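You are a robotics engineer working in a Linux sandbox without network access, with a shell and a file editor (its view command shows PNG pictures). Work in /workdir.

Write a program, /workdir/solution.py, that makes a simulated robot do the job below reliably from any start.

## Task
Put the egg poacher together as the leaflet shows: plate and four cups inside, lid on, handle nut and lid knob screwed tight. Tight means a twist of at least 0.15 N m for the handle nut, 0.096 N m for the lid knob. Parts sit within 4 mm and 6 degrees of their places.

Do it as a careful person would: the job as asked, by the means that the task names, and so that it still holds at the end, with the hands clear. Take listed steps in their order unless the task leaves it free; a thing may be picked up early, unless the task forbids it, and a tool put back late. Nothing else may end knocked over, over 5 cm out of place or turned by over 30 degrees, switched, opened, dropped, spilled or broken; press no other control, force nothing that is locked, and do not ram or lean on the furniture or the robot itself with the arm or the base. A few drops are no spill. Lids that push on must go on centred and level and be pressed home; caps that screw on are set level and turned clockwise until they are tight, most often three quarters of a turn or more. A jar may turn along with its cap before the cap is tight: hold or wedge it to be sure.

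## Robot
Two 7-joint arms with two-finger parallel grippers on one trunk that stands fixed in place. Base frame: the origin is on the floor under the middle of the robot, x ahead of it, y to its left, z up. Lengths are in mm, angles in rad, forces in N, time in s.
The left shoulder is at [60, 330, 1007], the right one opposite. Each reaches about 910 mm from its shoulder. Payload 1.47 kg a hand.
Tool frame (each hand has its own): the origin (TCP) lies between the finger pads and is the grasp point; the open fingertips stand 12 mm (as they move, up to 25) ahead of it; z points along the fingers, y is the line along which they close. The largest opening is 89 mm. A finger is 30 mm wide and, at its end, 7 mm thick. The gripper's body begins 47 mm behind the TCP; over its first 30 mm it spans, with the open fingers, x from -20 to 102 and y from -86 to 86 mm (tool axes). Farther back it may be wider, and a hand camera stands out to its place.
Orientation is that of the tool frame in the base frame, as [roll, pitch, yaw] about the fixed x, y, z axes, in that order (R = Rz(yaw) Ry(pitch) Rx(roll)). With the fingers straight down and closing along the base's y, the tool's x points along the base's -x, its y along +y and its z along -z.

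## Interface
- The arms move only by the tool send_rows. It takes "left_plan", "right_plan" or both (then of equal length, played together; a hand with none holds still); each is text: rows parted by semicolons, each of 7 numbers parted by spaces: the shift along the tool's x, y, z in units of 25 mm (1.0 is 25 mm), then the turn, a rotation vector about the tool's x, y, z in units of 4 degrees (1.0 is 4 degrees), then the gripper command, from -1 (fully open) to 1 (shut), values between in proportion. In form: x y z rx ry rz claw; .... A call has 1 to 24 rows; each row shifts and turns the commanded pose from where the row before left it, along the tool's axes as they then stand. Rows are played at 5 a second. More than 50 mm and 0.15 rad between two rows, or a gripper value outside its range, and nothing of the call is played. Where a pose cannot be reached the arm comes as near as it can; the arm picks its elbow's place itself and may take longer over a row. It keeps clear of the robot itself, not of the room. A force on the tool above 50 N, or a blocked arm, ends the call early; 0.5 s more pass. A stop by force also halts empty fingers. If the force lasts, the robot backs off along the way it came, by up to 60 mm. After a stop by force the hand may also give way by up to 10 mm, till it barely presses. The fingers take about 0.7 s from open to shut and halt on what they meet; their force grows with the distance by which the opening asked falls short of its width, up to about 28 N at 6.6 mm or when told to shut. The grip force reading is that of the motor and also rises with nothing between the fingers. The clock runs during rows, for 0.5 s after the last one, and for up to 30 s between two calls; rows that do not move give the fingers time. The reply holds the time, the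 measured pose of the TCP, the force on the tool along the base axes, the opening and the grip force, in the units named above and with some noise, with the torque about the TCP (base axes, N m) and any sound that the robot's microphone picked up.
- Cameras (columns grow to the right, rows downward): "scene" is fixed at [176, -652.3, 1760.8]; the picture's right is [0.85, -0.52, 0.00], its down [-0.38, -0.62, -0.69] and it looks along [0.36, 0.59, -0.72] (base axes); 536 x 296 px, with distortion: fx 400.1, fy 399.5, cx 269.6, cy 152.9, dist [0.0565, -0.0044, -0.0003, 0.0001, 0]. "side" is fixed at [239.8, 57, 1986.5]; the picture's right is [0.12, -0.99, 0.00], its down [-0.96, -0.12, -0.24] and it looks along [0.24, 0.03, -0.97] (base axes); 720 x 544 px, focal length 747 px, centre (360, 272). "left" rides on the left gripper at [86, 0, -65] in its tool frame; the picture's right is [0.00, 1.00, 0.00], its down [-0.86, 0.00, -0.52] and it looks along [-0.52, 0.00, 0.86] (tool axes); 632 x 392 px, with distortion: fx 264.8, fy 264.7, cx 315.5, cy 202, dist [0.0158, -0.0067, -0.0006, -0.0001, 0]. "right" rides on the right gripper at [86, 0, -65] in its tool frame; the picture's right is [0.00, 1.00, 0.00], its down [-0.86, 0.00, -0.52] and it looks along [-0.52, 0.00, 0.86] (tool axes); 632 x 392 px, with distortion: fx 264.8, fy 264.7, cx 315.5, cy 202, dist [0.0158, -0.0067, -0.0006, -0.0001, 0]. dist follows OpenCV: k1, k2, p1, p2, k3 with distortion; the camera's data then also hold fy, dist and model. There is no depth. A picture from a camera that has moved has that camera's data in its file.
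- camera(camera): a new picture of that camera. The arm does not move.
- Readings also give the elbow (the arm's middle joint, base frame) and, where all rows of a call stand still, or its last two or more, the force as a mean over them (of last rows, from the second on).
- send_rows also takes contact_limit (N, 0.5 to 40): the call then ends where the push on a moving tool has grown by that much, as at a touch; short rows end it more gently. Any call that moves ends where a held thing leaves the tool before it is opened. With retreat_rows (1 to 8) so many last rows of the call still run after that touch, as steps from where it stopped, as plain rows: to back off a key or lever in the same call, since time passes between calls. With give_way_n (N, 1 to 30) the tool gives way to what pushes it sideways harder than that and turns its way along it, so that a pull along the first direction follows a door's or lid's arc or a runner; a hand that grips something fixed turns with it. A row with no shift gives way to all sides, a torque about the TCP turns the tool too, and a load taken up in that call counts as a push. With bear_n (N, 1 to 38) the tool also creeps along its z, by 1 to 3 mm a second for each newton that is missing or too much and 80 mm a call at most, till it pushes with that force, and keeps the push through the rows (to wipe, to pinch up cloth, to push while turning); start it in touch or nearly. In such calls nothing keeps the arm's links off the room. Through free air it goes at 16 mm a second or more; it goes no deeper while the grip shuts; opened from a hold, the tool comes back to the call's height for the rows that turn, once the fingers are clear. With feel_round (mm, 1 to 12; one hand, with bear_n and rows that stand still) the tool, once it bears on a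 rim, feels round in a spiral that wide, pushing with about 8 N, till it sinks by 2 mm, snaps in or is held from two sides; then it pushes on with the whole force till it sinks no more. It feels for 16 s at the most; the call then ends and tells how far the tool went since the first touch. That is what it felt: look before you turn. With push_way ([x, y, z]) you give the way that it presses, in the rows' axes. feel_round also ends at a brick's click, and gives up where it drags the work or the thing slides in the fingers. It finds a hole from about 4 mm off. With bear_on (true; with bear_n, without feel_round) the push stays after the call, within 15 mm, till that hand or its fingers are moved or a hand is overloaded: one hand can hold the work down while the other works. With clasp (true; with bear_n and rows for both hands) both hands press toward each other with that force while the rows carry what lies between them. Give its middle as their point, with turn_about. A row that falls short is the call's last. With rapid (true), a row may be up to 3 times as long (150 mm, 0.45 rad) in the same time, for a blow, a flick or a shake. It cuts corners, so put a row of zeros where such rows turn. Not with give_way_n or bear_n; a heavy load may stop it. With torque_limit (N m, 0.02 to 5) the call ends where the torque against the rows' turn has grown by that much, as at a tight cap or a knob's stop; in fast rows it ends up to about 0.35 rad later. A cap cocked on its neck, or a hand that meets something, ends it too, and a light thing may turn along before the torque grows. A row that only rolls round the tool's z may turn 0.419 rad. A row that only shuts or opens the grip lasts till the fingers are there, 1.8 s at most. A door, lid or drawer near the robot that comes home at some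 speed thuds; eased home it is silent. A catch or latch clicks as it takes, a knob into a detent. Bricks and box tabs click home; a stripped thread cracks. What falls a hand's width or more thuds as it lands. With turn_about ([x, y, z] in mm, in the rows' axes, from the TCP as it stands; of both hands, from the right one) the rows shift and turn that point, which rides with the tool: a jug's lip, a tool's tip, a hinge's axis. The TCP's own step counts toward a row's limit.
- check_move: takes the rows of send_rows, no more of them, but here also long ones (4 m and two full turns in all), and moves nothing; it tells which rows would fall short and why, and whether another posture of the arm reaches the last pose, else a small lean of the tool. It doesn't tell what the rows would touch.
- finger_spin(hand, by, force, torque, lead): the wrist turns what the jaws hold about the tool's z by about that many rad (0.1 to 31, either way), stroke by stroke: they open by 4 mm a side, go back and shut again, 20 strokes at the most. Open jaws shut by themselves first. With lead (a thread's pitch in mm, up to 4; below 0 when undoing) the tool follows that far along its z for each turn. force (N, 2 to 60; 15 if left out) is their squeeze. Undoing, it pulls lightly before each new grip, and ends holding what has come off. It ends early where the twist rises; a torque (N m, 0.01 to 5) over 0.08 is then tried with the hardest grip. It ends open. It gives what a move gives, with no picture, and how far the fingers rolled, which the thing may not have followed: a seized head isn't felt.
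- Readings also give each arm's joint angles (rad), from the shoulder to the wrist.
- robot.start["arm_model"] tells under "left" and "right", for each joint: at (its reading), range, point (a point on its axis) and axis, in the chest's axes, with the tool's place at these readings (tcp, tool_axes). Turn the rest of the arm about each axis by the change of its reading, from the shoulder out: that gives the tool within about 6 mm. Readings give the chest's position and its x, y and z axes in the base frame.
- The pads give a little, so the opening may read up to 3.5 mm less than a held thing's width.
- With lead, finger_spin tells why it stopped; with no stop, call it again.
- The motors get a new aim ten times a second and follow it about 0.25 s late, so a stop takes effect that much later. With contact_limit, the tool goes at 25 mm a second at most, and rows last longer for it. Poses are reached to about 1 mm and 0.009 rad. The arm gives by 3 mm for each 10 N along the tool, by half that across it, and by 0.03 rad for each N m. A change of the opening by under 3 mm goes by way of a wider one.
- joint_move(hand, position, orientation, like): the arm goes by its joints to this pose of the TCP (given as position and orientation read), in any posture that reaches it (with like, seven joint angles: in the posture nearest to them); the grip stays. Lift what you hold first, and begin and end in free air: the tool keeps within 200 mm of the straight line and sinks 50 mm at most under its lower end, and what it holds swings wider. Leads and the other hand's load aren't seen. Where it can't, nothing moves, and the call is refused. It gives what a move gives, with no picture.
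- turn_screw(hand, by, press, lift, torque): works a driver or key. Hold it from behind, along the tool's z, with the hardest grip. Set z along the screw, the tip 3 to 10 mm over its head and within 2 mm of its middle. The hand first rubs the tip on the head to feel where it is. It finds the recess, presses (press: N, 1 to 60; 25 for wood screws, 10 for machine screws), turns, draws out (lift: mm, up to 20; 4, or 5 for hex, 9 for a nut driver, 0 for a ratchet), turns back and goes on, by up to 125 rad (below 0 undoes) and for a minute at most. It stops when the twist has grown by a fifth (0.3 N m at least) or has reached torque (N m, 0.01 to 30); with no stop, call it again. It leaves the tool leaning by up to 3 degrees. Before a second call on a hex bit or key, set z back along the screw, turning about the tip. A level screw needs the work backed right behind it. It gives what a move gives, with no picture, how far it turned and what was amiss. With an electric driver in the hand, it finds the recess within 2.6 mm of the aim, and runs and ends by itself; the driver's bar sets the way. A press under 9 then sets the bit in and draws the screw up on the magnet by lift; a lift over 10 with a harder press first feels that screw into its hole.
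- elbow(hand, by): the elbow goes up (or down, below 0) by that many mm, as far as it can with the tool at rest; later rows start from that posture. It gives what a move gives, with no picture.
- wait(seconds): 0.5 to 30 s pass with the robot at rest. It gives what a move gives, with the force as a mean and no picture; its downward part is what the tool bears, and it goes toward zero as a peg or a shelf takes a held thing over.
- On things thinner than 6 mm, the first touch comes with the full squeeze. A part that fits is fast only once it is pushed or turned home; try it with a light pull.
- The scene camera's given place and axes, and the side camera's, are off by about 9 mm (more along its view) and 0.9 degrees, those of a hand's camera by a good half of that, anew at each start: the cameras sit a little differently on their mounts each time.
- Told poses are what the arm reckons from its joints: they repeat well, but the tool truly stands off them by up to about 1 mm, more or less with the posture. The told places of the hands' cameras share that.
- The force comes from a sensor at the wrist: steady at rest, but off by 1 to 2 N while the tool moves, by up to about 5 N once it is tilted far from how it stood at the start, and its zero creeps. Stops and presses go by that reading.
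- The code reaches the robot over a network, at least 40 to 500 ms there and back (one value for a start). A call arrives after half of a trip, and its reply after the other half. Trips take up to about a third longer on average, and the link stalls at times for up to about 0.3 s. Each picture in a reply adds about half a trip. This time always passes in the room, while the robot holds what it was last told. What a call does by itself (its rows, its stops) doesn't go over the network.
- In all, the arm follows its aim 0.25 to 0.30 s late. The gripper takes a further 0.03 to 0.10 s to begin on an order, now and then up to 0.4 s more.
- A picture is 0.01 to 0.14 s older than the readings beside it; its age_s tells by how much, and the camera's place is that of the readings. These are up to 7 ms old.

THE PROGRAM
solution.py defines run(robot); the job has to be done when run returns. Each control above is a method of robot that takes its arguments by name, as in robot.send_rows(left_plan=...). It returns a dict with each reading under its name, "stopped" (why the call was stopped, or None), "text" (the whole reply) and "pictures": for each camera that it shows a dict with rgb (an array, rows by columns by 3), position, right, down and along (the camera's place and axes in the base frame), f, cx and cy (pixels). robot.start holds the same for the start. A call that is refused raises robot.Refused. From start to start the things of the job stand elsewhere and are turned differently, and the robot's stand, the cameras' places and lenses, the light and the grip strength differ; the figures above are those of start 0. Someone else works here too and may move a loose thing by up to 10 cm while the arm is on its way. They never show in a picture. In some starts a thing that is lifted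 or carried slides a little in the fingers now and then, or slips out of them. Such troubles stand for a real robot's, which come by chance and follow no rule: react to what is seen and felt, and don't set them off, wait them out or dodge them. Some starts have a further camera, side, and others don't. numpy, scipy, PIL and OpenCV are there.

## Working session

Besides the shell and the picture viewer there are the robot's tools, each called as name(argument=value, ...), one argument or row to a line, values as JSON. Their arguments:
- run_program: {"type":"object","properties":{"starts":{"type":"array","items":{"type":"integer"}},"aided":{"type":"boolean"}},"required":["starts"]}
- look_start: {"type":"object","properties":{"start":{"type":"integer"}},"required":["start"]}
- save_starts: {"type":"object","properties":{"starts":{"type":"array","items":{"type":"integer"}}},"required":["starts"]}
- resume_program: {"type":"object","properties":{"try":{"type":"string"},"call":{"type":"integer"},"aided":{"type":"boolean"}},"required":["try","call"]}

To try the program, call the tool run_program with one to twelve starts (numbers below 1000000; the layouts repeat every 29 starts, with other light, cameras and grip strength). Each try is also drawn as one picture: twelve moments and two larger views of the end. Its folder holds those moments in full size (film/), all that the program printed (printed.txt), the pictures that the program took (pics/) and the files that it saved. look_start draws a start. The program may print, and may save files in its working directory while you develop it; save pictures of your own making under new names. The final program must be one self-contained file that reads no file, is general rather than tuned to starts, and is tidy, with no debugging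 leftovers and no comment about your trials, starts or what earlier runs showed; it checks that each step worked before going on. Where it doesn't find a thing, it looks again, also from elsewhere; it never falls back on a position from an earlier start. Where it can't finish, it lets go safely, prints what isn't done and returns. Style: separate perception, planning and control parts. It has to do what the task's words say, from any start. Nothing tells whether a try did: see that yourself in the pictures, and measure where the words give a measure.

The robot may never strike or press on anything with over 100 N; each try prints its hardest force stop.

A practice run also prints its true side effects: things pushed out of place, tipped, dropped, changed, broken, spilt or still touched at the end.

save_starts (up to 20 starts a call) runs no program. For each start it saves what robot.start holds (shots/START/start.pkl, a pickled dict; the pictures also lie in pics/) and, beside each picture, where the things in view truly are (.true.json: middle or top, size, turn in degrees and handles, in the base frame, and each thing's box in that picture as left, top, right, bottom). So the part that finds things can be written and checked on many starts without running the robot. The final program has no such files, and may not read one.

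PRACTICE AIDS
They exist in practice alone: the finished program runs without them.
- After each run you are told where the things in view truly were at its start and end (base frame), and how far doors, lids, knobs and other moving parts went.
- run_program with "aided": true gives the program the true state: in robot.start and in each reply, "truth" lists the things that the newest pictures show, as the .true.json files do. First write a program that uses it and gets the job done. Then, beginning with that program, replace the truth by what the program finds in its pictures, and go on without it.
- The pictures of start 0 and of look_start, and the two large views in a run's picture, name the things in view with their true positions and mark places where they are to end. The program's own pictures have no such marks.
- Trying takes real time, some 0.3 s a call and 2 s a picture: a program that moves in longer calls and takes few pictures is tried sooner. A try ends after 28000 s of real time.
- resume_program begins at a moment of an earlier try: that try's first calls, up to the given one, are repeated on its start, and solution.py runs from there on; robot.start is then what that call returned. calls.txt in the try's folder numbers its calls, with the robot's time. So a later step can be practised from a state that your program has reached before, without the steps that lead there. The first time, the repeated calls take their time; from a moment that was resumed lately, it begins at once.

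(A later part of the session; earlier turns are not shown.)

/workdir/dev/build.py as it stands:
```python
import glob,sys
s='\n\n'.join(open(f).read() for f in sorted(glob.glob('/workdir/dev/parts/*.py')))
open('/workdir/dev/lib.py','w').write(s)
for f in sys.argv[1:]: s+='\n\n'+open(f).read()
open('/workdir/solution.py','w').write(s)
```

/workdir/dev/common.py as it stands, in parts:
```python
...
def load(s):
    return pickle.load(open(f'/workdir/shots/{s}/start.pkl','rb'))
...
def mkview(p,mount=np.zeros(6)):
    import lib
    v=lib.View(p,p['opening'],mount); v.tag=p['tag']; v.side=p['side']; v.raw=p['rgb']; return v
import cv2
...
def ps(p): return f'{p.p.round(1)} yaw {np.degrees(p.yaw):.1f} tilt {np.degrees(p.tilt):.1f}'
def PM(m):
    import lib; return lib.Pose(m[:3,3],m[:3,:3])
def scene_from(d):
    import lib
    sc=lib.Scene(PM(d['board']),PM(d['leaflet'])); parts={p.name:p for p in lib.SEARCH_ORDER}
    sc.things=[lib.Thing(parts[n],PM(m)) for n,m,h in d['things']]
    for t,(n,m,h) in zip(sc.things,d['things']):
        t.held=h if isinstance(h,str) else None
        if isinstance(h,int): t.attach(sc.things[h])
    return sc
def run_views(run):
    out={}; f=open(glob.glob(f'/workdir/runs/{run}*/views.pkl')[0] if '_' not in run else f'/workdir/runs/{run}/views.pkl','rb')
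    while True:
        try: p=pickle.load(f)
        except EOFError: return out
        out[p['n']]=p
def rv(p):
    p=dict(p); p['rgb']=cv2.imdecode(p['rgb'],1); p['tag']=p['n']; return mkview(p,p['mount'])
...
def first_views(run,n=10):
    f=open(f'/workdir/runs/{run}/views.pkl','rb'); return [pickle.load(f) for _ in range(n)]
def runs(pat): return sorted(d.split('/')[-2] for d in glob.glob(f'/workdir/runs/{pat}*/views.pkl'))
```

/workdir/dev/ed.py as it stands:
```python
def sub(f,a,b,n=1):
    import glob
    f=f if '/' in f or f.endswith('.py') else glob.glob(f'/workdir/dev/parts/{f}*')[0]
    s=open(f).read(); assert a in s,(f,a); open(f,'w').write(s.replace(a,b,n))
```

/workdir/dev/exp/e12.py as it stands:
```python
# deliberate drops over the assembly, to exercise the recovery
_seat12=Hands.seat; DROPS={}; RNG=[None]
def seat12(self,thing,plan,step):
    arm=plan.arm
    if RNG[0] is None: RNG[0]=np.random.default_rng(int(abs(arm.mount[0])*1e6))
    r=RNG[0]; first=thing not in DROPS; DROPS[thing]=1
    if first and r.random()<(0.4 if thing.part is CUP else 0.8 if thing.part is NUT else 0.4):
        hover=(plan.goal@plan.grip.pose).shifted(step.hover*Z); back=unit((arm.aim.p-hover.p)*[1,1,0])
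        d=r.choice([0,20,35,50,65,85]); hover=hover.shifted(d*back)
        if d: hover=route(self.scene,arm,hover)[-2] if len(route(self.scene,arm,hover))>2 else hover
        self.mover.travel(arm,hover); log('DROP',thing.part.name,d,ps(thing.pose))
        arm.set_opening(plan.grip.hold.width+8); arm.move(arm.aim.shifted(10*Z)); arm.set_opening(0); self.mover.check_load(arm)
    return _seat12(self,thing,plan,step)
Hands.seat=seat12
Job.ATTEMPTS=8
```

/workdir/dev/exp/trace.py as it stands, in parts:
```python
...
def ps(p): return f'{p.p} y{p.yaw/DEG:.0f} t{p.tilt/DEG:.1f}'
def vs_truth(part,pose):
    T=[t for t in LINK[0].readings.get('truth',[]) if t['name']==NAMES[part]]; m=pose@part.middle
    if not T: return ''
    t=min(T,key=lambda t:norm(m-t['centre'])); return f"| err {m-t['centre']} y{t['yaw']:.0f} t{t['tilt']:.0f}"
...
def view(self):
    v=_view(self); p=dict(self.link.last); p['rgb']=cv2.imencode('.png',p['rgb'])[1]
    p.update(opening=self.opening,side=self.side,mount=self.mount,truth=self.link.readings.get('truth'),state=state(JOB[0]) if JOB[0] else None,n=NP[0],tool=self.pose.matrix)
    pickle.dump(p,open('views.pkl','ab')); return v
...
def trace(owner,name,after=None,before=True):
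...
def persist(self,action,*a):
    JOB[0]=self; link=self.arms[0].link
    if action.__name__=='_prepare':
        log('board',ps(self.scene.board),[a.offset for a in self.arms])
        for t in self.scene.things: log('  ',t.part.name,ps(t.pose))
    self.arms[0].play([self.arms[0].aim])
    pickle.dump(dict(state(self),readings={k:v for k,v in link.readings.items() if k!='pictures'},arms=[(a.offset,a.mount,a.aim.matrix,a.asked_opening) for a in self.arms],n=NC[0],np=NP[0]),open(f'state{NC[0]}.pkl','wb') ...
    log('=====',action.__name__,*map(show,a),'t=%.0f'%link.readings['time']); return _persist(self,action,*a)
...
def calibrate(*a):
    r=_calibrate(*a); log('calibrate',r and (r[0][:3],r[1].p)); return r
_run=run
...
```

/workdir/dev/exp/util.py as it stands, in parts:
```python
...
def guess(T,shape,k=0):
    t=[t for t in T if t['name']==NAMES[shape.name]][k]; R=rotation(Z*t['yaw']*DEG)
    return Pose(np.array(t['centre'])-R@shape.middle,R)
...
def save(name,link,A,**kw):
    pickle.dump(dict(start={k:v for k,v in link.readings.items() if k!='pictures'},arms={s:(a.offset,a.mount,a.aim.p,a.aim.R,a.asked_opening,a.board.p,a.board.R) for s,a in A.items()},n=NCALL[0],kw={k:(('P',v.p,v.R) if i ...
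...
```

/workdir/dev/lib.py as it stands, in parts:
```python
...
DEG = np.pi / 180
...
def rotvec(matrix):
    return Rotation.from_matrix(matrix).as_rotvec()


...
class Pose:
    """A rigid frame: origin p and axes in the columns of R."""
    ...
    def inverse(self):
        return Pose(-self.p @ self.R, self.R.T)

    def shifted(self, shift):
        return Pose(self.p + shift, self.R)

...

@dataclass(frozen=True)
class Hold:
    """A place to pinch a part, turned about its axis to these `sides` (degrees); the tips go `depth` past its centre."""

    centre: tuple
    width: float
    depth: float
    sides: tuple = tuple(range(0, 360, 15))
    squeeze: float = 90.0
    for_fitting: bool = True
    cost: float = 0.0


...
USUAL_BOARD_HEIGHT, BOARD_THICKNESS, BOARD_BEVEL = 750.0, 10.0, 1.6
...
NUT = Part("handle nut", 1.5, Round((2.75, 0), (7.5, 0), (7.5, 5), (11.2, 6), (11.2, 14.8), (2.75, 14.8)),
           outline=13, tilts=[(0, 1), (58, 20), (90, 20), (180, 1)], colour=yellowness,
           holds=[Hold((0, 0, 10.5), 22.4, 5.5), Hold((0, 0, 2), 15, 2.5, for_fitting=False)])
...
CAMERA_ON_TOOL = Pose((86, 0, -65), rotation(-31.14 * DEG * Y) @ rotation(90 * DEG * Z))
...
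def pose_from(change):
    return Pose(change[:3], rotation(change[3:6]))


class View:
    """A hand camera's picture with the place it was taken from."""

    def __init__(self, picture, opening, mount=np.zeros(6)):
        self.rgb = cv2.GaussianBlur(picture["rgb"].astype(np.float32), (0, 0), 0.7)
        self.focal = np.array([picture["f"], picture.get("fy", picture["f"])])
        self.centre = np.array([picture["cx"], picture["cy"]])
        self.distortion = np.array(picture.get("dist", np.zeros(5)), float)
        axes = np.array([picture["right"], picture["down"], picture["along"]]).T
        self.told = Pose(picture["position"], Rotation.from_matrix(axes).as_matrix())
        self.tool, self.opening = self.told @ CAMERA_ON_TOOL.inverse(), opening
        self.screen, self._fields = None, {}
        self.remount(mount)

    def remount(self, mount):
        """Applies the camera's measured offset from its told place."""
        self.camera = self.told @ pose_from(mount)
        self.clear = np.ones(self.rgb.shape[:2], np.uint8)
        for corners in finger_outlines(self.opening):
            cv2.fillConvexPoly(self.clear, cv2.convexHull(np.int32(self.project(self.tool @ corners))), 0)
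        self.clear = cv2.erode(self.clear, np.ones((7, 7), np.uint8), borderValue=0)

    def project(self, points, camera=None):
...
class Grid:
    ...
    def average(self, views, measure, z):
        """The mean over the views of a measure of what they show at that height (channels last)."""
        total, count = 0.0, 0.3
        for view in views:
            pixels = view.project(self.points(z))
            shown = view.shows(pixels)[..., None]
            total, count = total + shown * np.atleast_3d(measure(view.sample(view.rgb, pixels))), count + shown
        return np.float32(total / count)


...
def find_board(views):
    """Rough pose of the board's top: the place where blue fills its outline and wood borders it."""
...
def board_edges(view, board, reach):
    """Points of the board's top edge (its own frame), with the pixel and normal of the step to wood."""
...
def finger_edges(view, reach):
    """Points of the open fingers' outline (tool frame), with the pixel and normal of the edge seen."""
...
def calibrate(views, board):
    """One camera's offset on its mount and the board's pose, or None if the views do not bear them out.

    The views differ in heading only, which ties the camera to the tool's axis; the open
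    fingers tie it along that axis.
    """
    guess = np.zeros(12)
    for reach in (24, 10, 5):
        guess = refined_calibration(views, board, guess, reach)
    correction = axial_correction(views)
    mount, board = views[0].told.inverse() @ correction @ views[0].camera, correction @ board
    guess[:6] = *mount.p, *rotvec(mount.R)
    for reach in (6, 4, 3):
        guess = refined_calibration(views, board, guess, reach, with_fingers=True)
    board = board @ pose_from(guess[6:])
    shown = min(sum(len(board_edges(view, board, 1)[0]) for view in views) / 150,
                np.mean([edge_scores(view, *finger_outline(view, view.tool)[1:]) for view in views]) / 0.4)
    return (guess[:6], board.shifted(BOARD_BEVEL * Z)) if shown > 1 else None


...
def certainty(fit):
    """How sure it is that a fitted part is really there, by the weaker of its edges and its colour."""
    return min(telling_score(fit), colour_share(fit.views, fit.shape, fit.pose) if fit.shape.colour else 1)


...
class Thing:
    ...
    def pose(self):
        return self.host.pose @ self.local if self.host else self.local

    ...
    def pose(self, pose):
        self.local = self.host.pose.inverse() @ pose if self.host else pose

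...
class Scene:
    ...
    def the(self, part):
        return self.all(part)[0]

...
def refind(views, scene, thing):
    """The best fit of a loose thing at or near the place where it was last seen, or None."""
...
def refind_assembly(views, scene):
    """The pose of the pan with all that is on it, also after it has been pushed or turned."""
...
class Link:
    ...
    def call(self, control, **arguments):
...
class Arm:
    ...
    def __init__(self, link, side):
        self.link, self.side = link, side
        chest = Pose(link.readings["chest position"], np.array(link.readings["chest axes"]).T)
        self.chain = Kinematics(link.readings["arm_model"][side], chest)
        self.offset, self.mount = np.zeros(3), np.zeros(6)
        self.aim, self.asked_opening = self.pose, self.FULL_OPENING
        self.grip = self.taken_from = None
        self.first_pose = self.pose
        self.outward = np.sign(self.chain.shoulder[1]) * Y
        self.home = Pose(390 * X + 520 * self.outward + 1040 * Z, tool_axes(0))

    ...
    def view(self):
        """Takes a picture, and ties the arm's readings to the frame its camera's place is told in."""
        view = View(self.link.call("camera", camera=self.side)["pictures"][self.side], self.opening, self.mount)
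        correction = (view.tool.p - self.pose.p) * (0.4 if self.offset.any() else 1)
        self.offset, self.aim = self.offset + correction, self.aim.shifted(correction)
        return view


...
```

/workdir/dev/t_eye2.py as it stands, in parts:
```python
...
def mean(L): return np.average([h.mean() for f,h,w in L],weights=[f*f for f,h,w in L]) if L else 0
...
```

```bash
cd /workdir/dev; rm -rf parts_025; cp -r parts parts_025; cat > e.py <<'E'
from ed import sub
sub('10','''class View:
    """A hand camera's picture with the place it was taken from."""

    def __init__(self, picture, opening, mount=np.zeros(6)):''','''@dataclass
class Mount:
    """A camera's pose on its tool as the robot has it, and how far it truly is off that pose."""

    told: Pose = CAMERA_ON_TOOL
    error: Pose = Pose()


class View:
    """A hand camera's picture with the place it was taken from."""

    def __init__(self, picture, tool, opening, mount):''')
sub('10','''        self.tool, self.opening = self.told @ CAMERA_ON_TOOL.inverse(), opening
''','''        self.told_on_tool, self.opening = tool.inverse() @ self.told.p, opening
''')
sub('10','''        """Applies the camera's measured offset from its told place."""
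        self.camera = self.told @ pose_from(mount)
''','''        """Works out the poses of the tool and the camera from the camera's told pose."""
        self.mount, self.tool, self.camera = mount, self.told @ mount.told.inverse(), self.told @ mount.error
''')
sub('10','''    """One camera's offset on its mount and the board's pose, or None if the views do not bear them out.''','''    """One camera's mount and the board's pose, or None if the views do not bear them out.''')
sub('10','''    mount, board = views[0].told.inverse() @ correction @ views[0].camera, correction @ board
    guess[:6] = *mount.p, *rotvec(mount.R)''','''    error, board = views[0].told.inverse() @ correction @ views[0].camera, correction @ board
    guess[:6] = *error.p, *rotvec(error.R)''')
sub('10','''    return (guess[:6], board.shifted(BOARD_BEVEL * Z)) if shown > 1 else None
''','''    return (views[0].mount, board.shifted(BOARD_BEVEL * Z)) if shown > 1 else None


def remount_all(views, error):
    mount = Mount(Pose(np.mean([view.told_on_tool for view in views], 0), CAMERA_ON_TOOL.R), pose_from(error))
    for view in views:
        view.remount(mount)
''')
sub('10','''    for view in views:
        view.remount(guess[:6])
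    edges =''','''    remount_all(views, guess[:6])
    edges =''')
sub('10','''    for view in views:
        view.remount(guess[:6])
    return guess''','''    remount_all(views, guess[:6])
    return guess''')
sub('30','''        self.offset, self.mount = np.zeros(3), np.zeros(6)
''','''        self.offset, self.mount = np.zeros(3), None
''')
sub('30','''        """Takes a picture, and ties the arm's readings to the frame its camera's place is told in."""
        view = View(self.link.call("camera", camera=self.side)["pictures"][self.side], self.opening, self.mount)
        correction = (view.tool.p - self.pose.p) * (0.4 if self.offset.any() else 1)
        self.offset, self.aim = self.offset + correction, self.aim.shifted(correction)
        return view''','''        """Takes a picture; once the mount is known, this ties the arm's readings to the camera's told place."""
        picture = self.link.call("camera", camera=self.side)["pictures"][self.side]
        view = View(picture, self.pose, self.opening, self.mount or Mount())
        if self.mount:
            correction = (view.tool.p - self.pose.p) * (0.4 if self.offset.any() else 1)
            self.offset, self.aim = self.offset + correction, self.aim.shifted(correction)
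        return view''')
E
python3 e.py; python3 - <<'E'
import re
s=open('/workdir/dev/common.py').read()
s=s.replace("""    v=lib.View(p,p['opening'],mount); v.tag""","""    if mount is None: mount=np.zeros(6)
    m=lib.Mount(lib.Pose(mount[6:],lib.CAMERA_ON_TOOL.R) if len(mount)>6 else lib.CAMERA_ON_TOOL,lib.pose_from(mount))
    v=lib.View(p,PM(p['tool']) if 'tool' in p else lib.Pose(),p['opening'],m); v.tag""")
s+='''
def mvec(m):
    import lib; return np.r_[m.error.p,lib.rotvec(m.error.R),m.told.p]
def unfiltered(P):
    """undo the offset filter of runs <= 025 (up to a constant in the base frame; z assumes nominal b_z)"""
    import lib; from scipy.spatial.transform import Rotation
    out=[]; offs={}
    for p in P:
        told=lib.Pose(p['position'],Rotation.from_matrix(np.array([p['right'],p['down'],p['along']]).T).as_matrix()); vt=told@lib.CAMERA_ON_TOOL.inverse(); T=PM(p['tool'])
        offs[p['side']]=offs[p['side']]+(vt.p-T.p)/0.6*0.4 if p['side'] in offs else np.zeros(3)
        out.append(dict(p,tool=T.shifted(-offs[p['side']]).matrix))
    return out,offs
def raw_first(run):
    P=first_views(run)
    if int(run[:3])>25: return P
    P,offs=unfiltered(P); st=pickle.load(open(sorted(glob.glob(f'/workdir/runs/{run}/state*.pkl'),key=lambda f:int(f.split('state')[-1][:-4]))[0],'rb'))
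    first={s:a[0]-offs[s] for s,a in zip(('left','right'),st['arms'])}
    return [dict(p,tool=PM(p['tool']).shifted(-first[p['side']]).matrix,mount=None) for p in P]
'''
open('/workdir/dev/common.py','w').write(s)
s=open('/workdir/dev/exp/trace.py').read()
s=s.replace("mount=self.mount,","mount=mvec(self.mount),").replace("(a.offset,a.mount,","(a.offset,mvec(a.mount),").replace("r and (r[0][:3],r[1].p)","r and (r[0].told.p,r[0].error.p,r[1].p)")
s=s.replace("def vs_truth","def mvec(m): return m and np.r_[m.error.p,rotvec(m.error.R),m.told.p]\ndef vs_truth",1)
open('/workdir/dev/exp/trace.py','w').write(s)
s=open('/workdir/dev/exp/e12.py').read()
s=s.replace("arm.mount[0]","arm.mount.error.p[0]")
open('/workdir/dev/exp/e12.py','w').write(s)
E
python3 build.py exp/trace.py
cat > t_cal3.py <<'E'
from lib import *; from common import *; import sys, re
k,n=map(int,sys.argv[1].split('/')); R=[]
for run in runs(sys.argv[2])[k::n]:
    P=raw_first(run); vs=[rv(p) for p in P]; rough=find_board(vs[:2]); o=run
    for side,views,pp in (('L',vs[2:6],P[2:6]),('R',vs[6:10],P[6:10])):
        mount,board=calibrate(views,rough); b=board.shifted(-BOARD_BEVEL*Z)
        m=np.concatenate([((v.project(b@pt)-f)*nn).sum(1) for v in views for pt,f,nn in [board_edges(v,b,4)]])
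        fm=np.concatenate([((v.project(v.tool@p)-f)*nn).sum(1) for v in views for p,f,nn in [finger_edges(v,3)]])
        dz=np.mean([rotvec((PM(p['tool']).inverse()@v.tool).R)[2] for v,p in zip(views,pp)])/DEG
        e=(board.p-[595,30,750]+25)%50-25
        R.append([*mount.told.p,*e,board.yaw/DEG,board.tilt/DEG,dz,np.median(abs(m)),np.median(abs(fm)),side=='R'])
        if abs(mount.told.p-[86.3,0,-65.1]).max()>0.7: print(run,side,np.array(R[-1]),flush=True)
np.save(f'cal3_{k}.npy',R)
E
(./py t_cal3.py 0/2 '02[2-5]' & ./py t_cal3.py 1/2 '02[2-5]'; wait); ./py -c "
import numpy as np; np.set_printoptions(suppress=True,precision=2,linewidth=200)
R=np.vstack([np.load(f'cal3_{k}.npy') for k in (0,1)])
for s in (0,1):
    r=R[R[:,-1]==s]; print(r.mean(0)); print(r.std(0)); print(np.corrcoef(r[:,6],r[:,8])[0,1], np.polyfit(r[:,8],r[:,6],1))"
```

```text
023_start64 L [ 87.66   0.09 -64.24   1.66  -0.24  -0.68  -0.1    0.08  -0.05   0.09   0.1    0.  ]
024_start115 L [ 85.44  -0.1  -63.56  -1.52   1.07  -0.76  -0.15   0.14   0.04   0.09   0.12   0.  ]
024_start115 R [ 88.08  -0.05 -64.26  -0.31  -0.42  -0.35  -0.03   0.08   0.07   0.09   0.12   1.  ]
025_start120 L [ 89.07   0.11 -63.13   0.82  -1.11  -0.82  -0.06   0.11  -0.01   0.09   0.08   0.  ]
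[ 86.38   0.03 -64.86   0.15  -0.2   -0.33  -0.04   0.09   0.02   0.09   0.14   0.  ]
[0.47 0.09 0.36 1.52 1.22 0.66 0.1  0.05 0.05 0.02 0.04 0.  ]
-0.2829358637324873 [-0.53 -0.03]
[ 86.38   0.05 -65.18   0.54   0.46  -0.33  -0.01   0.11   0.02   0.1    0.12   1.  ]
[0.26 0.07 0.19 0.82 0.65 0.52 0.08 0.06 0.05 0.01 0.04 0.  ]
-0.3600549584227133 [-0.56  0.01]
```

```bash
cd /workdir/dev; cat > t1.py <<'E'
from common import *; from lib import *
run='025_start120'
P=raw_first(run); vs=[rv(p) for p in P]; rough=find_board(vs[:2])
M={'left':mvec(calibrate(vs[2:6],rough)[0]),'right':mvec(calibrate(vs[6:10],rough)[0])}
print(M)
V=run_views(run)
for ns in ([26,27,28],[31,32,33],[34,35,36],[38,39,40],[161,162,163]):
    sc=scene_from(V[ns[0]]['state']); views=[rv(dict(V[n],mount=M[V[n]['side']])) for n in ns]
    f=refind(views,sc,sc.the(NUT)); print(ns,f and (ps(f.pose),f.score,certainty(f)))
for ns in ([17,18,19],[23,24,25],[174,175,176],[180,181,182]):
    sc=scene_from(V[ns[0]]['state']); views=[rv(dict(V[n],mount=M[V[n]['side']])) for n in ns]
    f=refind_assembly(views,sc); print(ns,V[ns[0]]['side'],f and (ps(f.pose),f.score))
E
./py t1.py; grep -n "" ../runs/025_start121/log.txt | grep -B32 -A28 "would not go in" | cut -c1-200
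```

```text
{'left': array([  1.44,   9.84,   7.16,   0.  ,  -0.01,   0.  ,  89.07,   0.11, -63.13]), 'right': array([  0.54,   1.31,  12.12,  -0.01,   0.01,   0.01,  86.4 ,  -0.09, -65.04])}
[26, 27, 28] ('[ 442.6 -199.5  746.1] yaw 178.8 tilt 55.9', np.float32(0.35599002), np.float32(0.35599002))
[31, 32, 33] ('[398.1  20.7 740.1] yaw 90.4 tilt 0.0', np.float32(0.41919506), np.float32(0.41919506))
[34, 35, 36] ('[399.   20.8 739.4] yaw 90.0 tilt 0.0', np.float32(0.54212123), np.float32(0.54212123))
[38, 39, 40] ('[398.2  20.8 740.1] yaw -89.8 tilt 0.0', np.float32(0.40455285), np.float32(0.40455285))
[161, 162, 163] ('[368.5 -13.4 740.2] yaw -0.0 tilt 0.0', np.float32(0.44314885), np.float32(0.44314885))
[17, 18, 19] left ('[595.9   3.8 750.2] yaw -90.1 tilt 0.0', np.float32(0.4256489))
[23, 24, 25] left ('[595.9   3.8 750.2] yaw -89.4 tilt 0.0', np.float32(0.37048966))
[174, 175, 176] right ('[594.6   6.5 750.3] yaw -89.3 tilt 0.4', np.float32(0.36572316))
[180, 181, 182] left ('[594.6   4.9 749.9] yaw -89.7 tilt 0.4', np.float32(0.4188476))
95: 274/ 60    = track cup fit [676.  -80.4 810.8] y-46 t0.7 s0.49 n217 ch[-0.   0.1  0. ][-0.2 -0.3 -0.3] c0.82   
96: 274/ 60   = track_in_hand cup fit [676.  -80.4 810.8] y-46 t0.7 s0.49 n217 ch[-0.   0.1  0. ][-0.2 -0.3 -0.3] c0.82   
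97: 280/ 60    . send_rows {'contact_limit': 3} row 24 (right hand): touch   p [677.3 -78.1 826.8] F [-0.2, -0.1, 0.5] Tz -0.01 op 56.0
98: 280/ 60  = seat cup  at [0.8 0.1 4.9] F [-0.2 -0.1  0.5] 
99: 291/ 63   = refind_assembly  fit [643.4 -44.3 750.5] y-90 t0.1 s0.42 n4155 ch[-0.1  0.1  0.3][ 0. -0.  1.]   
100: 291/ 63   = track cup fit [677.7 -78.7 777.5] y-47 t0.2 s0.59 n672 ch[-0.2 -0.2  0.2][-0.3  1.3 -1.6] c0.88   
101: 291/ 63  = _check cup  misfit [0.3 0.2 2.1] 
102: 291/ 63 locate cup
103: 300/ 66   = refind cup fit [ 458.4 -165.8  740.2] y174 t0.0 s0.52 n717 ch[ 0.1 -0.1  0.1][0.  0.  0.5] c0.73   
104: 300/ 66 grasp cup <right c0.2 gap20 w57.6 g[-0.  -0.4 44.5] lean1 tw20 -> [608.7 -78.4 776.2] y-135 t1.1>
105: 303/ 67   = track cup fit [ 458.1 -165.9  740.2] y174 t0.0 s0.56 n254 ch[-0.3 -0.2  0. ][ 0.  -0.  -0.1] c0.72   
106: 305/ 68   = track cup fit [ 458.  -166.1  740.3] y174 t0.1 s0.55 n250 ch[-0.  -0.2  0. ][-0.   0.1  0. ] c0.86   
107: 311/ 68  = grasp  op 56.0 local [ 0.  -0.1 -0.5] 
108: 315/ 69    = track cup fit [608.7 -77.1 813.7] y-135 t3.9 s0.50 n219 ch[-0.8 -0.1 -3.5][-0.1  3.4  0.1] c0.82   
109: 315/ 69   = track_in_hand cup fit [608.7 -77.1 813.7] y-135 t3.9 s0.50 n219 ch[-0.8 -0.1 -3.5][-0.1  3.4  0.1] c0.82   
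110: 317/ 69    . send_rows {'contact_limit': 3} row 19 (right hand): touch   p [610.7 -77.1 826.4] F [0.2, 0.3, 0.5] Tz -0.01 op 56.0
111: 319/ 69    . send_rows {'contact_limit': 3} row 5 (right hand): touch   p [610.6 -76.7 826.5] F [0.1, 0.3, 0.7] Tz -0.02 op 56.0
112: 322/ 69    . send_rows {'contact_limit': 3} row 6 (right hand): touch   p [610.3 -75.6 826.6] F [0.1, 0.5, 0.5] Tz -0.01 op 56.0
113: 328/ 69    . send_rows {'contact_limit': 3} row 5 (right hand): touch   p [609.7 -75.8 826.7] F [0.2, 0.5, 0.4] Tz -0.01 op 56.0
114: 333/ 69    . send_rows {'contact_limit': 3} row 5 (right hand): touch   p [608.7 -76.3 826.5] F [0.1, 0.4, 0.2] Tz -0.01 op 56.0
115: 339/ 69    . send_rows {'contact_limit': 3} row 6 (right hand): touch   p [609.  -78.  826.3] F [0.0, 0.0, 0.4] Tz -0.01 op 56.0
116: 343/ 69    . send_rows {'contact_limit': 3} row 6 (right hand): touch   p [610.5 -77.6 826.5] F [0.1, 0.3, 0.3] Tz 0.0 op 56.0
117: 347/ 69    . send_rows {'contact_limit': 3} row 6 (right hand): touch   p [612.3 -76.8 826.5] F [0.0, 0.3, 0.1] Tz 0.0 op 56.0
118: 349/ 69    . send_rows {'contact_limit': 3} row 6 (right hand): touch   p [612.  -75.4 826.3] F [0.0, 0.4, 0.3] Tz -0.01 op 56.0
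119: 355/ 69    . send_rows {'contact_limit': 3} row 6 (right hand): touch   p [610.9 -74.7 826.6] F [-0.1, 0.1, 0.1] Tz 0.0 op 56.0
120: 361/ 69    . send_rows {'contact_limit': 3} row 5 (right hand): touch   p [609.1 -75.3 826.3] F [0.0, 0.3, 0.3] Tz -0.01 op 56.0
121: 367/ 69    . send_rows {'contact_limit': 3} row 5 (right hand): touch   p [607.4 -74.6 826.7] F [-0.1, 0.1, 0.3] Tz -0.01 op 56.0
122: 373/ 69    . send_rows {'contact_limit': 3} row 5 (right hand): touch   p [607.1 -76.6 826.4] F [0.0, 0.2, 0.3] Tz -0.01 op 56.0
123: 379/ 69    . send_rows {'contact_limit': 3} row 5 (right hand): touch   p [607.  -78.4 826.5] F [-0.2, 0.1, 0.1] Tz -0.01 op 56.0
124: 381/ 69    . send_rows {'contact_limit': 3} row 4 (right hand): touch   p [608.7 -79.2 826.5] F [-0.1, 0.1, 0.5] Tz -0.01 op 56.0
125: 387/ 69    . send_rows {'contact_limit': 3} row 5 (right hand): touch   p [610.1 -79.2 826.4] F [0.1, -0.2, 0.6] Tz -0.01 op 56.0
126: 391/ 69    . send_rows {'contact_limit': 3} row 5 (right hand): touch   p [612.2 -78.5 826.4] F [-0.6, -0.1, 0.7] Tz 0.01 op 56.0
127: 391/ 69  TROUBLE the cup would not go in
128: 392/ 69  = putting_down  [440.  -80.  739.9] y-150 t0.0  
129: 392/ 69 put_down right cup [440.  -80.  739.9] y-150 t0.0
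130: 395/ 69    . send_rows {'contact_limit': 3} row 17 (right hand): touch   p [439.9 -79.4 781.9] F [-0.2, 0.3, 0.0] Tz -0.01 op 56.0
131: 397/ 69 locate cup
132: 406/ 72   = refind cup fit [439.8 -78.8 740.3] y-149 t0.0 s0.49 n735 ch[0.1 0.1 0.1][-0.  0.  1.] c0.62   
133: 415/ 75  = refind_assembly  fit [643.4 -44.3 750.4] y-91 t0.1 s0.42 n4159 ch[ 0.1  0.1 -0.1][ 0.   0.  -0.9]   
134: 415/ 75 grasp cup <right c0.2 gap20 w57.6 g[-0.  -0.4 44.5] lean1 tw19 -> [608.2 -77.8 776.2] y-136 t1.1>
135: 418/ 76   = track cup fit [439.7 -78.8 740.3] y-149 t0.0 s0.56 n254 ch[-0.1 -0.   0. ][-0.  -0.   0.1] c0.91   
136: 420/ 77   = track cup fit [439.9 -79.1 740.3] y-149 t0.0 s0.54 n250 ch[ 0.2 -0.3  0. ][-0.   0.  -0.1] c0.65   
137: 422/ 77  = grasp  op 56.0 local [ 0.1 -0.1  0.7] 
138: 426/ 78    = track cup fit [607.3 -77.2 810.5] y-136 t1.2 s0.46 n223 ch[ 0.4 -0.1 -0.3][-0.1  0.5  0.1] c0.90   
139: 426/ 78   = track_in_hand cup fit [607.3 -77.2 810.5] y-136 t1.2 s0.46 n223 ch[ 0.4 -0.1 -0.3][-0.1  0.5  0.1] c0.90   
140: 432/ 78    . send_rows {'contact_limit': 3} row 21 (right hand): touch   p [607.4 -78.2 825.7] F [0.2, 0.4, 0.2] Tz -0.02 op 56.0
141: 432/ 78  = seat cup  at [-0.5 -0.2  6.7] F [0.2 0.4 0.2] 
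142: 443/ 81   = refind_assembly  fit [643.4 -44.3 750.5] y-90 t0.1 s0.44 n4296 ch[-0.1 -0.   0.1][0.  0.  0.1]   
143: 443/ 81   = track cup fit [607.  -78.1 777.5] y-134 t0.9 s0.55 n706 ch[ 1.  -0.7  1.3][-0.8 -1.1  1.5] c0.88   
144: 443/ 81   = track cup fit [677.4 -79.2 777.5] y-47 t0.0 s0.57 n689 ch[0.2 0.  0. ][ 0.  -0.3  0.2] c0.80   
145: 443/ 81  = _check cup  misfit [1.2 1.3 2.1] 
146: 443/ 81 locate cup
147: 452/ 84   = refind cup fit [ 847.6 -310.9  740.5] y-173 t0.0 s0.54 n693 ch[0.1 0.  0.2][-0.   0.  -2.6] c0.82   
148: 452/ 84  = parking  <right c2.0 gap20 w57.6 g[ 6.  -0.4 43.4] lean20 tw-32 -> [ 440.  -100.   739.9] y180 t0.0>  
149: 452/ 84 grasp cup <right c2.0 gap20 w57.6 g[ 6.  -0.4 43.4] lean20 tw-32 -> [ 440.  -100.   739.9] y180 t0.0>
150: 455/ 85   = track cup fit [ 847.6 -311.   740.5] y-172 t0.0 s0.54 n237 ch[ 0.  -0.1  0. ][0.  0.  0.5] c0.89   
151: 457/ 86   = track cup fit [ 847.6 -310.9  740.5] y-173 t0.1 s0.54 n247 ch[-0.   0.1  0. ][ 0.  -0.  -0.2] c0.88   
152: 463/ 86  = grasp  op 56.0 local [ 0.4 -0.1 -0.2] 
153: 464/ 86 put_down right cup [ 440.  -100.   739.9] y180 t0.0
154: 467/ 86    . send_rows {'contact_limit': 3} row 15 (right hand): touch   p [435.5 -99.6 783.4] F [0.2, 0.3, -0.4] Tz -0.02 op 56.0
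155: 469/ 86 locate cup
```

run_program(
  starts=[128,129,130,131,132,133,134,135,136,137,138,139],
)

```text
start 128: the program ran to its end; ended at 1154 s after 546 calls; force stops 0; side effects: none; picture: runs/026_start128/film.png
truly, at the start (base frame, mm): pan handle middle [550.0, -358.0, 770.0], turned -90.0 degrees; cup plate middle [465.0, 301.0, 759.0], turned -161.0 degrees; egg cup middle [753.0, -270.0, 773.0], turned -70.0 degrees; egg cup middle [452.0, -334.0, 763.0], turned -152.0 degrees; egg cup middle [634.0, -334.0, 773.0], turned -175.0 degrees; egg cup middle [753.0, -378.0, 773.0], turned 165.0 degrees; poacher lid middle [699.0, 252.0, 776.0], turned -90.0 degrees; handle nut middle [506.0, -53.0, 757.0], turned -91.0 degrees; lid knob middle [781.0, 67.0, 765.0], turned 25.0 degrees; poacher pan middle [645.0, -121.0, 796.0], turned -90.0 degrees; blue prep board middle [645.0, -70.0, 751.0], turned -90.0 degrees
truly, at the end (base frame, mm): pan handle middle [637.0, -299.0, 820.0], turned -92.0 degrees; cup plate middle [643.0, -93.0, 811.0], turned 179.0 degrees; egg cup middle [678.0, -128.0, 800.0], turned -137.0 degrees; egg cup middle [678.0, -60.0, 800.0], turned -47.0 degrees; egg cup middle [610.0, -58.0, 800.0], turned 44.0 degrees; egg cup middle [608.0, -127.0, 800.0], turned 134.0 degrees; poacher lid middle [645.0, -93.0, 844.0], turned -112.0 degrees; handle nut middle [640.0, -222.0, 835.0], turned -165.0 degrees; lid knob middle [645.0, -93.0, 873.0], turned -25.0 degrees; poacher pan middle [643.0, -120.0, 796.0], turned -92.0 degrees; blue prep board middle [645.0, -70.0, 751.0], turned -90.0 degrees

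start 129: the program ran to its end; ended at 1909 s after 815 calls; force stops 0; side effects: none; picture: runs/026_start129/film.png
truly, at the start (base frame, mm): pan handle middle [500.0, -297.0, 751.0], turned 94.0 degrees; cup plate middle [640.0, 198.0, 761.0], turned -90.0 degrees; egg cup middle [657.0, -354.0, 773.0], turned 97.0 degrees; egg cup middle [902.0, -256.0, 763.0], turned -153.0 degrees; egg cup middle [705.0, -240.0, 773.0], turned -80.0 degrees; egg cup middle [769.0, -409.0, 768.0], turned 2.0 degrees; poacher lid middle [727.0, 406.0, 776.0], turned -1.0 degrees; handle nut middle [519.0, -41.0, 747.0], turned 155.0 degrees; lid knob middle [559.0, 438.0, 765.0], turned -4.0 degrees; poacher pan middle [695.0, -21.0, 796.0], turned -90.0 degrees
truly, at the end (base frame, mm): pan handle middle [648.0, -198.0, 820.0], turned -92.0 degrees; cup plate middle [655.0, 7.0, 811.0], turned -91.0 degrees; egg cup middle [621.0, 42.0, 800.0], turned 45.0 degrees; egg cup middle [619.0, -26.0, 800.0], turned 134.0 degrees; egg cup middle [689.0, -28.0, 800.0], turned -136.0 degrees; egg cup middle [690.0, 41.0, 800.0], turned -46.0 degrees; poacher lid middle [656.0, 7.0, 844.0], turned -56.0 degrees; handle nut middle [651.0, -121.0, 835.0], turned -61.0 degrees; lid knob middle [656.0, 7.0, 873.0], turned -58.0 degrees; poacher pan middle [653.0, -19.0, 796.0], turned -91.0 degrees
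Trying again: the handle nut slipped out of the fingers.

start 130: the program ran to its end; ended at 1256 s after 614 calls; force stops 0; side effects: none; picture: runs/026_start130/film.png
truly, at the start (base frame, mm): pan handle middle [535.0, -256.0, 760.0], turned -154.0 degrees; cup plate middle [640.0, 248.0, 761.0], turned -90.0 degrees; egg cup middle [764.0, -151.0, 773.0], turned -9.0 degrees; egg cup middle [867.0, -255.0, 767.0], turned 56.0 degrees; egg cup middle [673.0, -185.0, 773.0], turned 159.0 degrees; egg cup middle [721.0, -362.0, 763.0], turned -4.0 degrees; poacher lid middle [587.0, 516.0, 772.0], turned -91.0 degrees; handle nut middle [552.0, -97.0, 757.0], turned 41.0 degrees; lid knob middle [507.0, 370.0, 755.0], turned 165.0 degrees; poacher pan middle [695.0, 29.0, 796.0], turned -90.0 degrees; blue prep board middle [695.0, 80.0, 751.0], turned -90.0 degrees
truly, at the end (base frame, mm): pan handle middle [677.0, -153.0, 820.0], turned -90.0 degrees; cup plate middle [679.0, 52.0, 811.0], turned -90.0 degrees; egg cup middle [643.0, 17.0, 800.0], turned 136.0 degrees; egg cup middle [643.0, 87.0, 800.0], turned 45.0 degrees; egg cup middle [713.0, 87.0, 800.0], turned -45.0 degrees; egg cup middle [713.0, 16.0, 800.0], turned -135.0 degrees; poacher lid middle [679.0, 52.0, 844.0], turned 167.0 degrees; handle nut middle [677.0, -76.0, 835.0], turned 11.0 degrees; lid knob middle [679.0, 52.0, 873.0], turned 120.0 degrees; poacher pan middle [677.0, 26.0, 796.0], turned -90.0 degrees; blue prep board middle [695.0, 80.0, 751.0], turned -90.0 degrees

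start 131: the program ran to its end; ended at 1030 s after 501 calls; force stops 0; side effects: none; picture: runs/026_start131/film.png
truly, at the start (base frame, mm): pan handle middle [423.0, -295.0, 755.0], turned -111.0 degrees; cup plate middle [540.0, 198.0, 761.0], turned -90.0 degrees; egg cup middle [785.0, -298.0, 763.0], turned 122.0 degrees; egg cup middle [650.0, -270.0, 773.0], turned -91.0 degrees; egg cup middle [424.0, -111.0, 763.0], turned 3.0 degrees; egg cup middle [678.0, -405.0, 768.0], turned -27.0 degrees; poacher lid middle [649.0, 352.0, 776.0], turned -90.0 degrees; handle nut middle [402.0, 120.0, 747.0], turned -139.0 degrees; lid knob middle [397.0, 363.0, 755.0], turned -34.0 degrees; poacher pan middle [595.0, -21.0, 796.0], turned -90.0 degrees; blue prep board middle [595.0, 30.0, 751.0], turned -90.0 degrees
truly, at the end (base frame, mm): pan handle middle [589.0, -199.0, 820.0], turned -92.0 degrees; cup plate middle [595.0, 5.0, 811.0], turned -91.0 degrees; egg cup middle [560.0, -29.0, 800.0], turned 134.0 degrees; egg cup middle [630.0, -30.0, 800.0], turned -136.0 degrees; egg cup middle [561.0, 41.0, 800.0], turned 44.0 degrees; egg cup middle [631.0, 39.0, 800.0], turned -46.0 degrees; poacher lid middle [596.0, 6.0, 844.0], turned -146.0 degrees; handle nut middle [591.0, -122.0, 835.0], turned 167.0 degrees; lid knob middle [596.0, 6.0, 873.0], turned -91.0 degrees; poacher pan middle [594.0, -20.0, 796.0], turned -91.0 degrees; blue prep board middle [595.0, 30.0, 751.0], turned -90.0 degrees

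start 132: the program ran to its end; ended at 1080 s after 522 calls; force stops 0; side effects: none; picture: runs/026_start132/film.png
truly, at the start (base frame, mm): pan handle middle [403.0, -315.0, 757.0], turned -24.0 degrees; cup plate middle [402.0, 101.0, 758.0], turned -2.0 degrees; egg cup middle [597.0, -296.0, 773.0], turned -20.0 degrees; egg cup middle [728.0, -410.0, 773.0], turned 99.0 degrees; egg cup middle [403.0, -146.0, 763.0], turned 67.0 degrees; egg cup middle [622.0, -519.0, 763.0], turned -14.0 degrees; poacher lid middle [643.0, 303.0, 776.0], turned 11.0 degrees; handle nut middle [687.0, -340.0, 757.0], turned 159.0 degrees; lid knob middle [628.0, 58.0, 765.0], turned 156.0 degrees; poacher pan middle [595.0, -121.0, 796.0], turned -90.0 degrees; blue prep board middle [595.0, -70.0, 751.0], turned -90.0 degrees
truly, at the end (base frame, mm): pan handle middle [595.0, -300.0, 820.0], turned -90.0 degrees; cup plate middle [594.0, -95.0, 811.0], turned 0.0 degrees; egg cup middle [629.0, -130.0, 800.0], turned -134.0 degrees; egg cup middle [560.0, -61.0, 800.0], turned 45.0 degrees; egg cup middle [560.0, -130.0, 800.0], turned 137.0 degrees; egg cup middle [629.0, -60.0, 800.0], turned -43.0 degrees; poacher lid middle [596.0, -95.0, 844.0], turned -41.0 degrees; handle nut middle [595.0, -223.0, 835.0], turned 132.0 degrees; lid knob middle [596.0, -95.0, 873.0], turned 133.0 degrees; poacher pan middle [594.0, -122.0, 796.0], turned -90.0 degrees; blue prep board middle [595.0, -70.0, 751.0], turned -90.0 degrees

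start 133: the program ran to its end; ended at 1307 s after 550 calls; force stops 0; side effects: none; picture: runs/026_start133/film.png
truly, at the start (base frame, mm): pan handle middle [474.0, -395.0, 762.0], turned 16.0 degrees; cup plate middle [540.0, 148.0, 761.0], turned -90.0 degrees; egg cup middle [721.0, -238.0, 773.0], turned 157.0 degrees; egg cup middle [766.0, -321.0, 763.0], turned 1.0 degrees; egg cup middle [458.0, -243.0, 773.0], turned -122.0 degrees; egg cup middle [670.0, -421.0, 773.0], turned 54.0 degrees; poacher lid middle [649.0, 302.0, 776.0], turned -90.0 degrees; handle nut middle [537.0, -314.0, 757.0], turned 62.0 degrees; lid knob middle [399.0, 270.0, 755.0], turned -130.0 degrees; poacher pan middle [595.0, -71.0, 796.0], turned -90.0 degrees; blue prep board middle [595.0, -20.0, 751.0], turned -90.0 degrees
truly, at the end (base frame, mm): pan handle middle [593.0, -249.0, 820.0], turned -91.0 degrees; cup plate middle [595.0, -44.0, 811.0], turned -90.0 degrees; egg cup middle [560.0, -78.0, 800.0], turned 135.0 degrees; egg cup middle [630.0, -9.0, 800.0], turned -45.0 degrees; egg cup middle [630.0, -79.0, 800.0], turned -136.0 degrees; egg cup middle [561.0, -9.0, 800.0], turned 45.0 degrees; poacher lid middle [595.0, -43.0, 844.0], turned -147.0 degrees; handle nut middle [593.0, -172.0, 835.0], turned 34.0 degrees; lid knob middle [595.0, -43.0, 873.0], turned 174.0 degrees; poacher pan middle [594.0, -70.0, 796.0], turned -91.0 degrees; blue prep board middle [595.0, -20.0, 751.0], turned -90.0 degrees
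Trying again: the handle slipped out of the fingers.

start 134: the program ran to its end; ended at 1275 s after 613 calls; force stops 0; side effects: none; picture: runs/026_start134/film.png
truly, at the start (base frame, mm): pan handle middle [516.0, -344.0, 751.0], turned 85.0 degrees; cup plate middle [640.0, 198.0, 761.0], turned -90.0 degrees; egg cup middle [715.0, -240.0, 773.0], turned -87.0 degrees; egg cup middle [703.0, -420.0, 763.0], turned -69.0 degrees; egg cup middle [497.0, -62.0, 763.0], turned -137.0 degrees; egg cup middle [895.0, -281.0, 763.0], turned -35.0 degrees; poacher lid middle [749.0, 352.0, 776.0], turned -90.0 degrees; handle nut middle [554.0, -205.0, 757.0], turned -62.0 degrees; lid knob middle [576.0, 526.0, 755.0], turned 16.0 degrees; poacher pan middle [695.0, -21.0, 796.0], turned -90.0 degrees; blue prep board middle [695.0, 30.0, 751.0], turned -90.0 degrees
truly, at the end (base frame, mm): pan handle middle [651.0, -201.0, 820.0], turned -92.0 degrees; cup plate middle [656.0, 5.0, 811.0], turned -92.0 degrees; egg cup middle [690.0, -30.0, 800.0], turned -137.0 degrees; egg cup middle [692.0, 38.0, 800.0], turned -46.0 degrees; egg cup middle [621.0, -29.0, 800.0], turned 133.0 degrees; egg cup middle [622.0, 40.0, 800.0], turned 43.0 degrees; poacher lid middle [656.0, 4.0, 844.0], turned -156.0 degrees; handle nut middle [652.0, -123.0, 835.0], turned -91.0 degrees; lid knob middle [656.0, 4.0, 873.0], turned 38.0 degrees; poacher pan middle [655.0, -22.0, 796.0], turned -91.0 degrees; blue prep board middle [695.0, 30.0, 751.0], turned -90.0 degrees

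start 135: the program ran to its end; ended at 1582 s after 766 calls; force stops 0; side effects: none; picture: runs/026_start135/film.png
truly, at the start (base frame, mm): pan handle middle [399.0, -188.0, 753.0], turned -105.0 degrees; cup plate middle [540.0, 248.0, 761.0], turned -90.0 degrees; egg cup middle [518.0, -202.0, 773.0], turned 3.0 degrees; egg cup middle [775.0, -242.0, 763.0], turned 13.0 degrees; egg cup middle [638.0, -215.0, 773.0], turned 26.0 degrees; egg cup middle [521.0, -314.0, 773.0], turned -142.0 degrees; poacher lid middle [594.0, 499.0, 776.0], turned -6.0 degrees; handle nut middle [405.0, 214.0, 747.0], turned -170.0 degrees; lid knob middle [455.0, 482.0, 765.0], turned -34.0 degrees; poacher pan middle [595.0, 29.0, 796.0], turned -90.0 degrees; blue prep board middle [595.0, 80.0, 751.0], turned -90.0 degrees
truly, at the end (base frame, mm): pan handle middle [589.0, -149.0, 820.0], turned -92.0 degrees; cup plate middle [595.0, 56.0, 811.0], turned -92.0 degrees; egg cup middle [559.0, 23.0, 800.0], turned 133.0 degrees; egg cup middle [628.0, 20.0, 800.0], turned -138.0 degrees; egg cup middle [630.0, 90.0, 800.0], turned -46.0 degrees; egg cup middle [561.0, 91.0, 800.0], turned 43.0 degrees; poacher lid middle [595.0, 55.0, 844.0], turned -74.0 degrees; handle nut middle [591.0, -72.0, 835.0], turned 135.0 degrees; lid knob middle [595.0, 55.0, 873.0], turned -118.0 degrees; poacher pan middle [593.0, 29.0, 796.0], turned -91.0 degrees; blue prep board middle [595.0, 80.0, 751.0], turned -90.0 degrees
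Trying again: the handle slipped out of the fingers.
Trying again: the cup does not sit right.
Trying again: the fingers did not close on the cup.
Trying again: the lid knob slipped out of the fingers.

start 136: the program ran to its end; ended at 1185 s after 582 calls; force stops 0; side effects: none; picture: runs/026_start136/film.png
truly, at the start (base frame, mm): pan handle middle [597.0, -322.0, 762.0], turned -119.0 degrees; cup plate middle [456.0, 206.0, 758.0], turned 175.0 degrees; egg cup middle [816.0, -234.0, 763.0], turned -144.0 degrees; egg cup middle [758.0, -366.0, 773.0], turned -80.0 degrees; egg cup middle [457.0, -1.0, 765.0], turned 97.0 degrees; egg cup middle [460.0, -87.0, 763.0], turned 124.0 degrees; poacher lid middle [699.0, 352.0, 776.0], turned -90.0 degrees; handle nut middle [779.0, -158.0, 757.0], turned -60.0 degrees; lid knob middle [502.0, 359.0, 765.0], turned 167.0 degrees; poacher pan middle [645.0, -21.0, 796.0], turned -90.0 degrees; blue prep board middle [645.0, 30.0, 751.0], turned -90.0 degrees
truly, at the end (base frame, mm): pan handle middle [640.0, -200.0, 820.0], turned -91.0 degrees; cup plate middle [644.0, 6.0, 811.0], turned 179.0 degrees; egg cup middle [678.0, -29.0, 800.0], turned -137.0 degrees; egg cup middle [680.0, 40.0, 800.0], turned -46.0 degrees; egg cup middle [608.0, -27.0, 800.0], turned 136.0 degrees; egg cup middle [611.0, 41.0, 800.0], turned 44.0 degrees; poacher lid middle [644.0, 5.0, 844.0], turned -156.0 degrees; handle nut middle [641.0, -123.0, 835.0], turned -88.0 degrees; lid knob middle [644.0, 5.0, 873.0], turned 101.0 degrees; poacher pan middle [643.0, -21.0, 796.0], turned -91.0 degrees; blue prep board middle [645.0, 30.0, 751.0], turned -90.0 degrees
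Trying again: the cup slipped out of the fingers.

start 137: the program ran to its end; ended at 1172 s after 607 calls; force stops 0; side effects: none; picture: runs/026_start137/film.png
truly, at the start (base frame, mm): pan handle middle [386.0, -333.0, 751.0], turned 102.0 degrees; cup plate middle [540.0, 98.0, 761.0], turned -90.0 degrees; egg cup middle [513.0, -459.0, 773.0], turned 110.0 degrees; egg cup middle [722.0, -380.0, 773.0], turned 62.0 degrees; egg cup middle [625.0, -400.0, 773.0], turned 169.0 degrees; egg cup middle [616.0, -512.0, 763.0], turned 41.0 degrees; poacher lid middle [629.0, 343.0, 776.0], turned 90.0 degrees; handle nut middle [504.0, -337.0, 757.0], turned 18.0 degrees; lid knob middle [410.0, 246.0, 755.0], turned 130.0 degrees; poacher pan middle [595.0, -121.0, 796.0], turned -90.0 degrees; blue prep board middle [595.0, -70.0, 751.0], turned -90.0 degrees
truly, at the end (base frame, mm): pan handle middle [592.0, -299.0, 820.0], turned -91.0 degrees; cup plate middle [595.0, -94.0, 811.0], turned -90.0 degrees; egg cup middle [628.0, -129.0, 800.0], turned -136.0 degrees; egg cup middle [561.0, -59.0, 800.0], turned 45.0 degrees; egg cup middle [560.0, -129.0, 800.0], turned 135.0 degrees; egg cup middle [630.0, -59.0, 800.0], turned -45.0 degrees; poacher lid middle [595.0, -92.0, 844.0], turned 38.0 degrees; handle nut middle [593.0, -222.0, 835.0], turned -12.0 degrees; lid knob middle [595.0, -92.0, 873.0], turned 75.0 degrees; poacher pan middle [594.0, -120.0, 796.0], turned -90.0 degrees; blue prep board middle [595.0, -70.0, 751.0], turned -90.0 degrees
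Trying again: the handle is not where it was.

start 138: the program ran to its end; ended at 1321 s after 665 calls; force stops 0; side effects: none; picture: runs/026_start138/film.png
truly, at the start (base frame, mm): pan handle middle [411.0, -302.0, 753.0], turned 99.0 degrees; cup plate middle [403.0, 237.0, 758.0], turned 4.0 degrees; egg cup middle [703.0, -170.0, 773.0], turned -70.0 degrees; egg cup middle [787.0, -262.0, 763.0], turned -174.0 degrees; egg cup middle [578.0, -205.0, 773.0], turned -159.0 degrees; egg cup middle [579.0, -424.0, 763.0], turned 8.0 degrees; poacher lid middle [627.0, 266.0, 776.0], turned -84.0 degrees; handle nut middle [430.0, -28.0, 747.0], turned 60.0 degrees; lid knob middle [473.0, 376.0, 765.0], turned 33.0 degrees; poacher pan middle [595.0, -21.0, 796.0], turned -90.0 degrees; blue prep board middle [595.0, 30.0, 751.0], turned -90.0 degrees
truly, at the end (base frame, mm): pan handle middle [592.0, -200.0, 820.0], turned -91.0 degrees; cup plate middle [595.0, 4.0, 811.0], turned 0.0 degrees; egg cup middle [630.0, -30.0, 800.0], turned -135.0 degrees; egg cup middle [630.0, 40.0, 800.0], turned -45.0 degrees; egg cup middle [560.0, 39.0, 800.0], turned 45.0 degrees; egg cup middle [561.0, -30.0, 800.0], turned 135.0 degrees; poacher lid middle [596.0, 4.0, 844.0], turned -150.0 degrees; handle nut middle [593.0, -123.0, 835.0], turned 59.0 degrees; lid knob middle [596.0, 4.0, 873.0], turned -32.0 degrees; poacher pan middle [594.0, -21.0, 796.0], turned -91.0 degrees; blue prep board middle [595.0, 30.0, 751.0], turned -90.0 degrees

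start 139: the program ran to its end; ended at 1048 s after 503 calls; force stops 0; side effects: none; picture: runs/026_start139/film.png
truly, at the start (base frame, mm): pan handle middle [457.0, -253.0, 762.0], turned -163.0 degrees; cup plate middle [540.0, 198.0, 761.0], turned -90.0 degrees; egg cup middle [703.0, -170.0, 773.0], turned -70.0 degrees; egg cup middle [792.0, -290.0, 763.0], turned 26.0 degrees; egg cup middle [531.0, -363.0, 773.0], turned -144.0 degrees; egg cup middle [698.0, -360.0, 773.0], turned 41.0 degrees; poacher lid middle [644.0, 413.0, 776.0], turned 174.0 degrees; handle nut middle [772.0, -216.0, 747.0], turned -142.0 degrees; lid knob middle [666.0, 213.0, 765.0], turned 176.0 degrees; poacher pan middle [595.0, -21.0, 796.0], turned -90.0 degrees; blue prep board middle [595.0, 30.0, 751.0], turned -90.0 degrees
truly, at the end (base frame, mm): pan handle middle [592.0, -199.0, 820.0], turned -91.0 degrees; cup plate middle [595.0, 5.0, 811.0], turned -90.0 degrees; egg cup middle [629.0, -29.0, 800.0], turned -135.0 degrees; egg cup middle [560.0, 40.0, 800.0], turned 45.0 degrees; egg cup middle [630.0, 41.0, 800.0], turned -45.0 degrees; egg cup middle [560.0, -30.0, 800.0], turned 134.0 degrees; poacher lid middle [595.0, 5.0, 844.0], turned 113.0 degrees; handle nut middle [593.0, -122.0, 835.0], turned -133.0 degrees; lid knob middle [595.0, 5.0, 873.0], turned 120.0 degrees; poacher pan middle [594.0, -21.0, 796.0], turned -91.0 degrees; blue prep board middle [595.0, 30.0, 751.0], turned -90.0 degrees
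```

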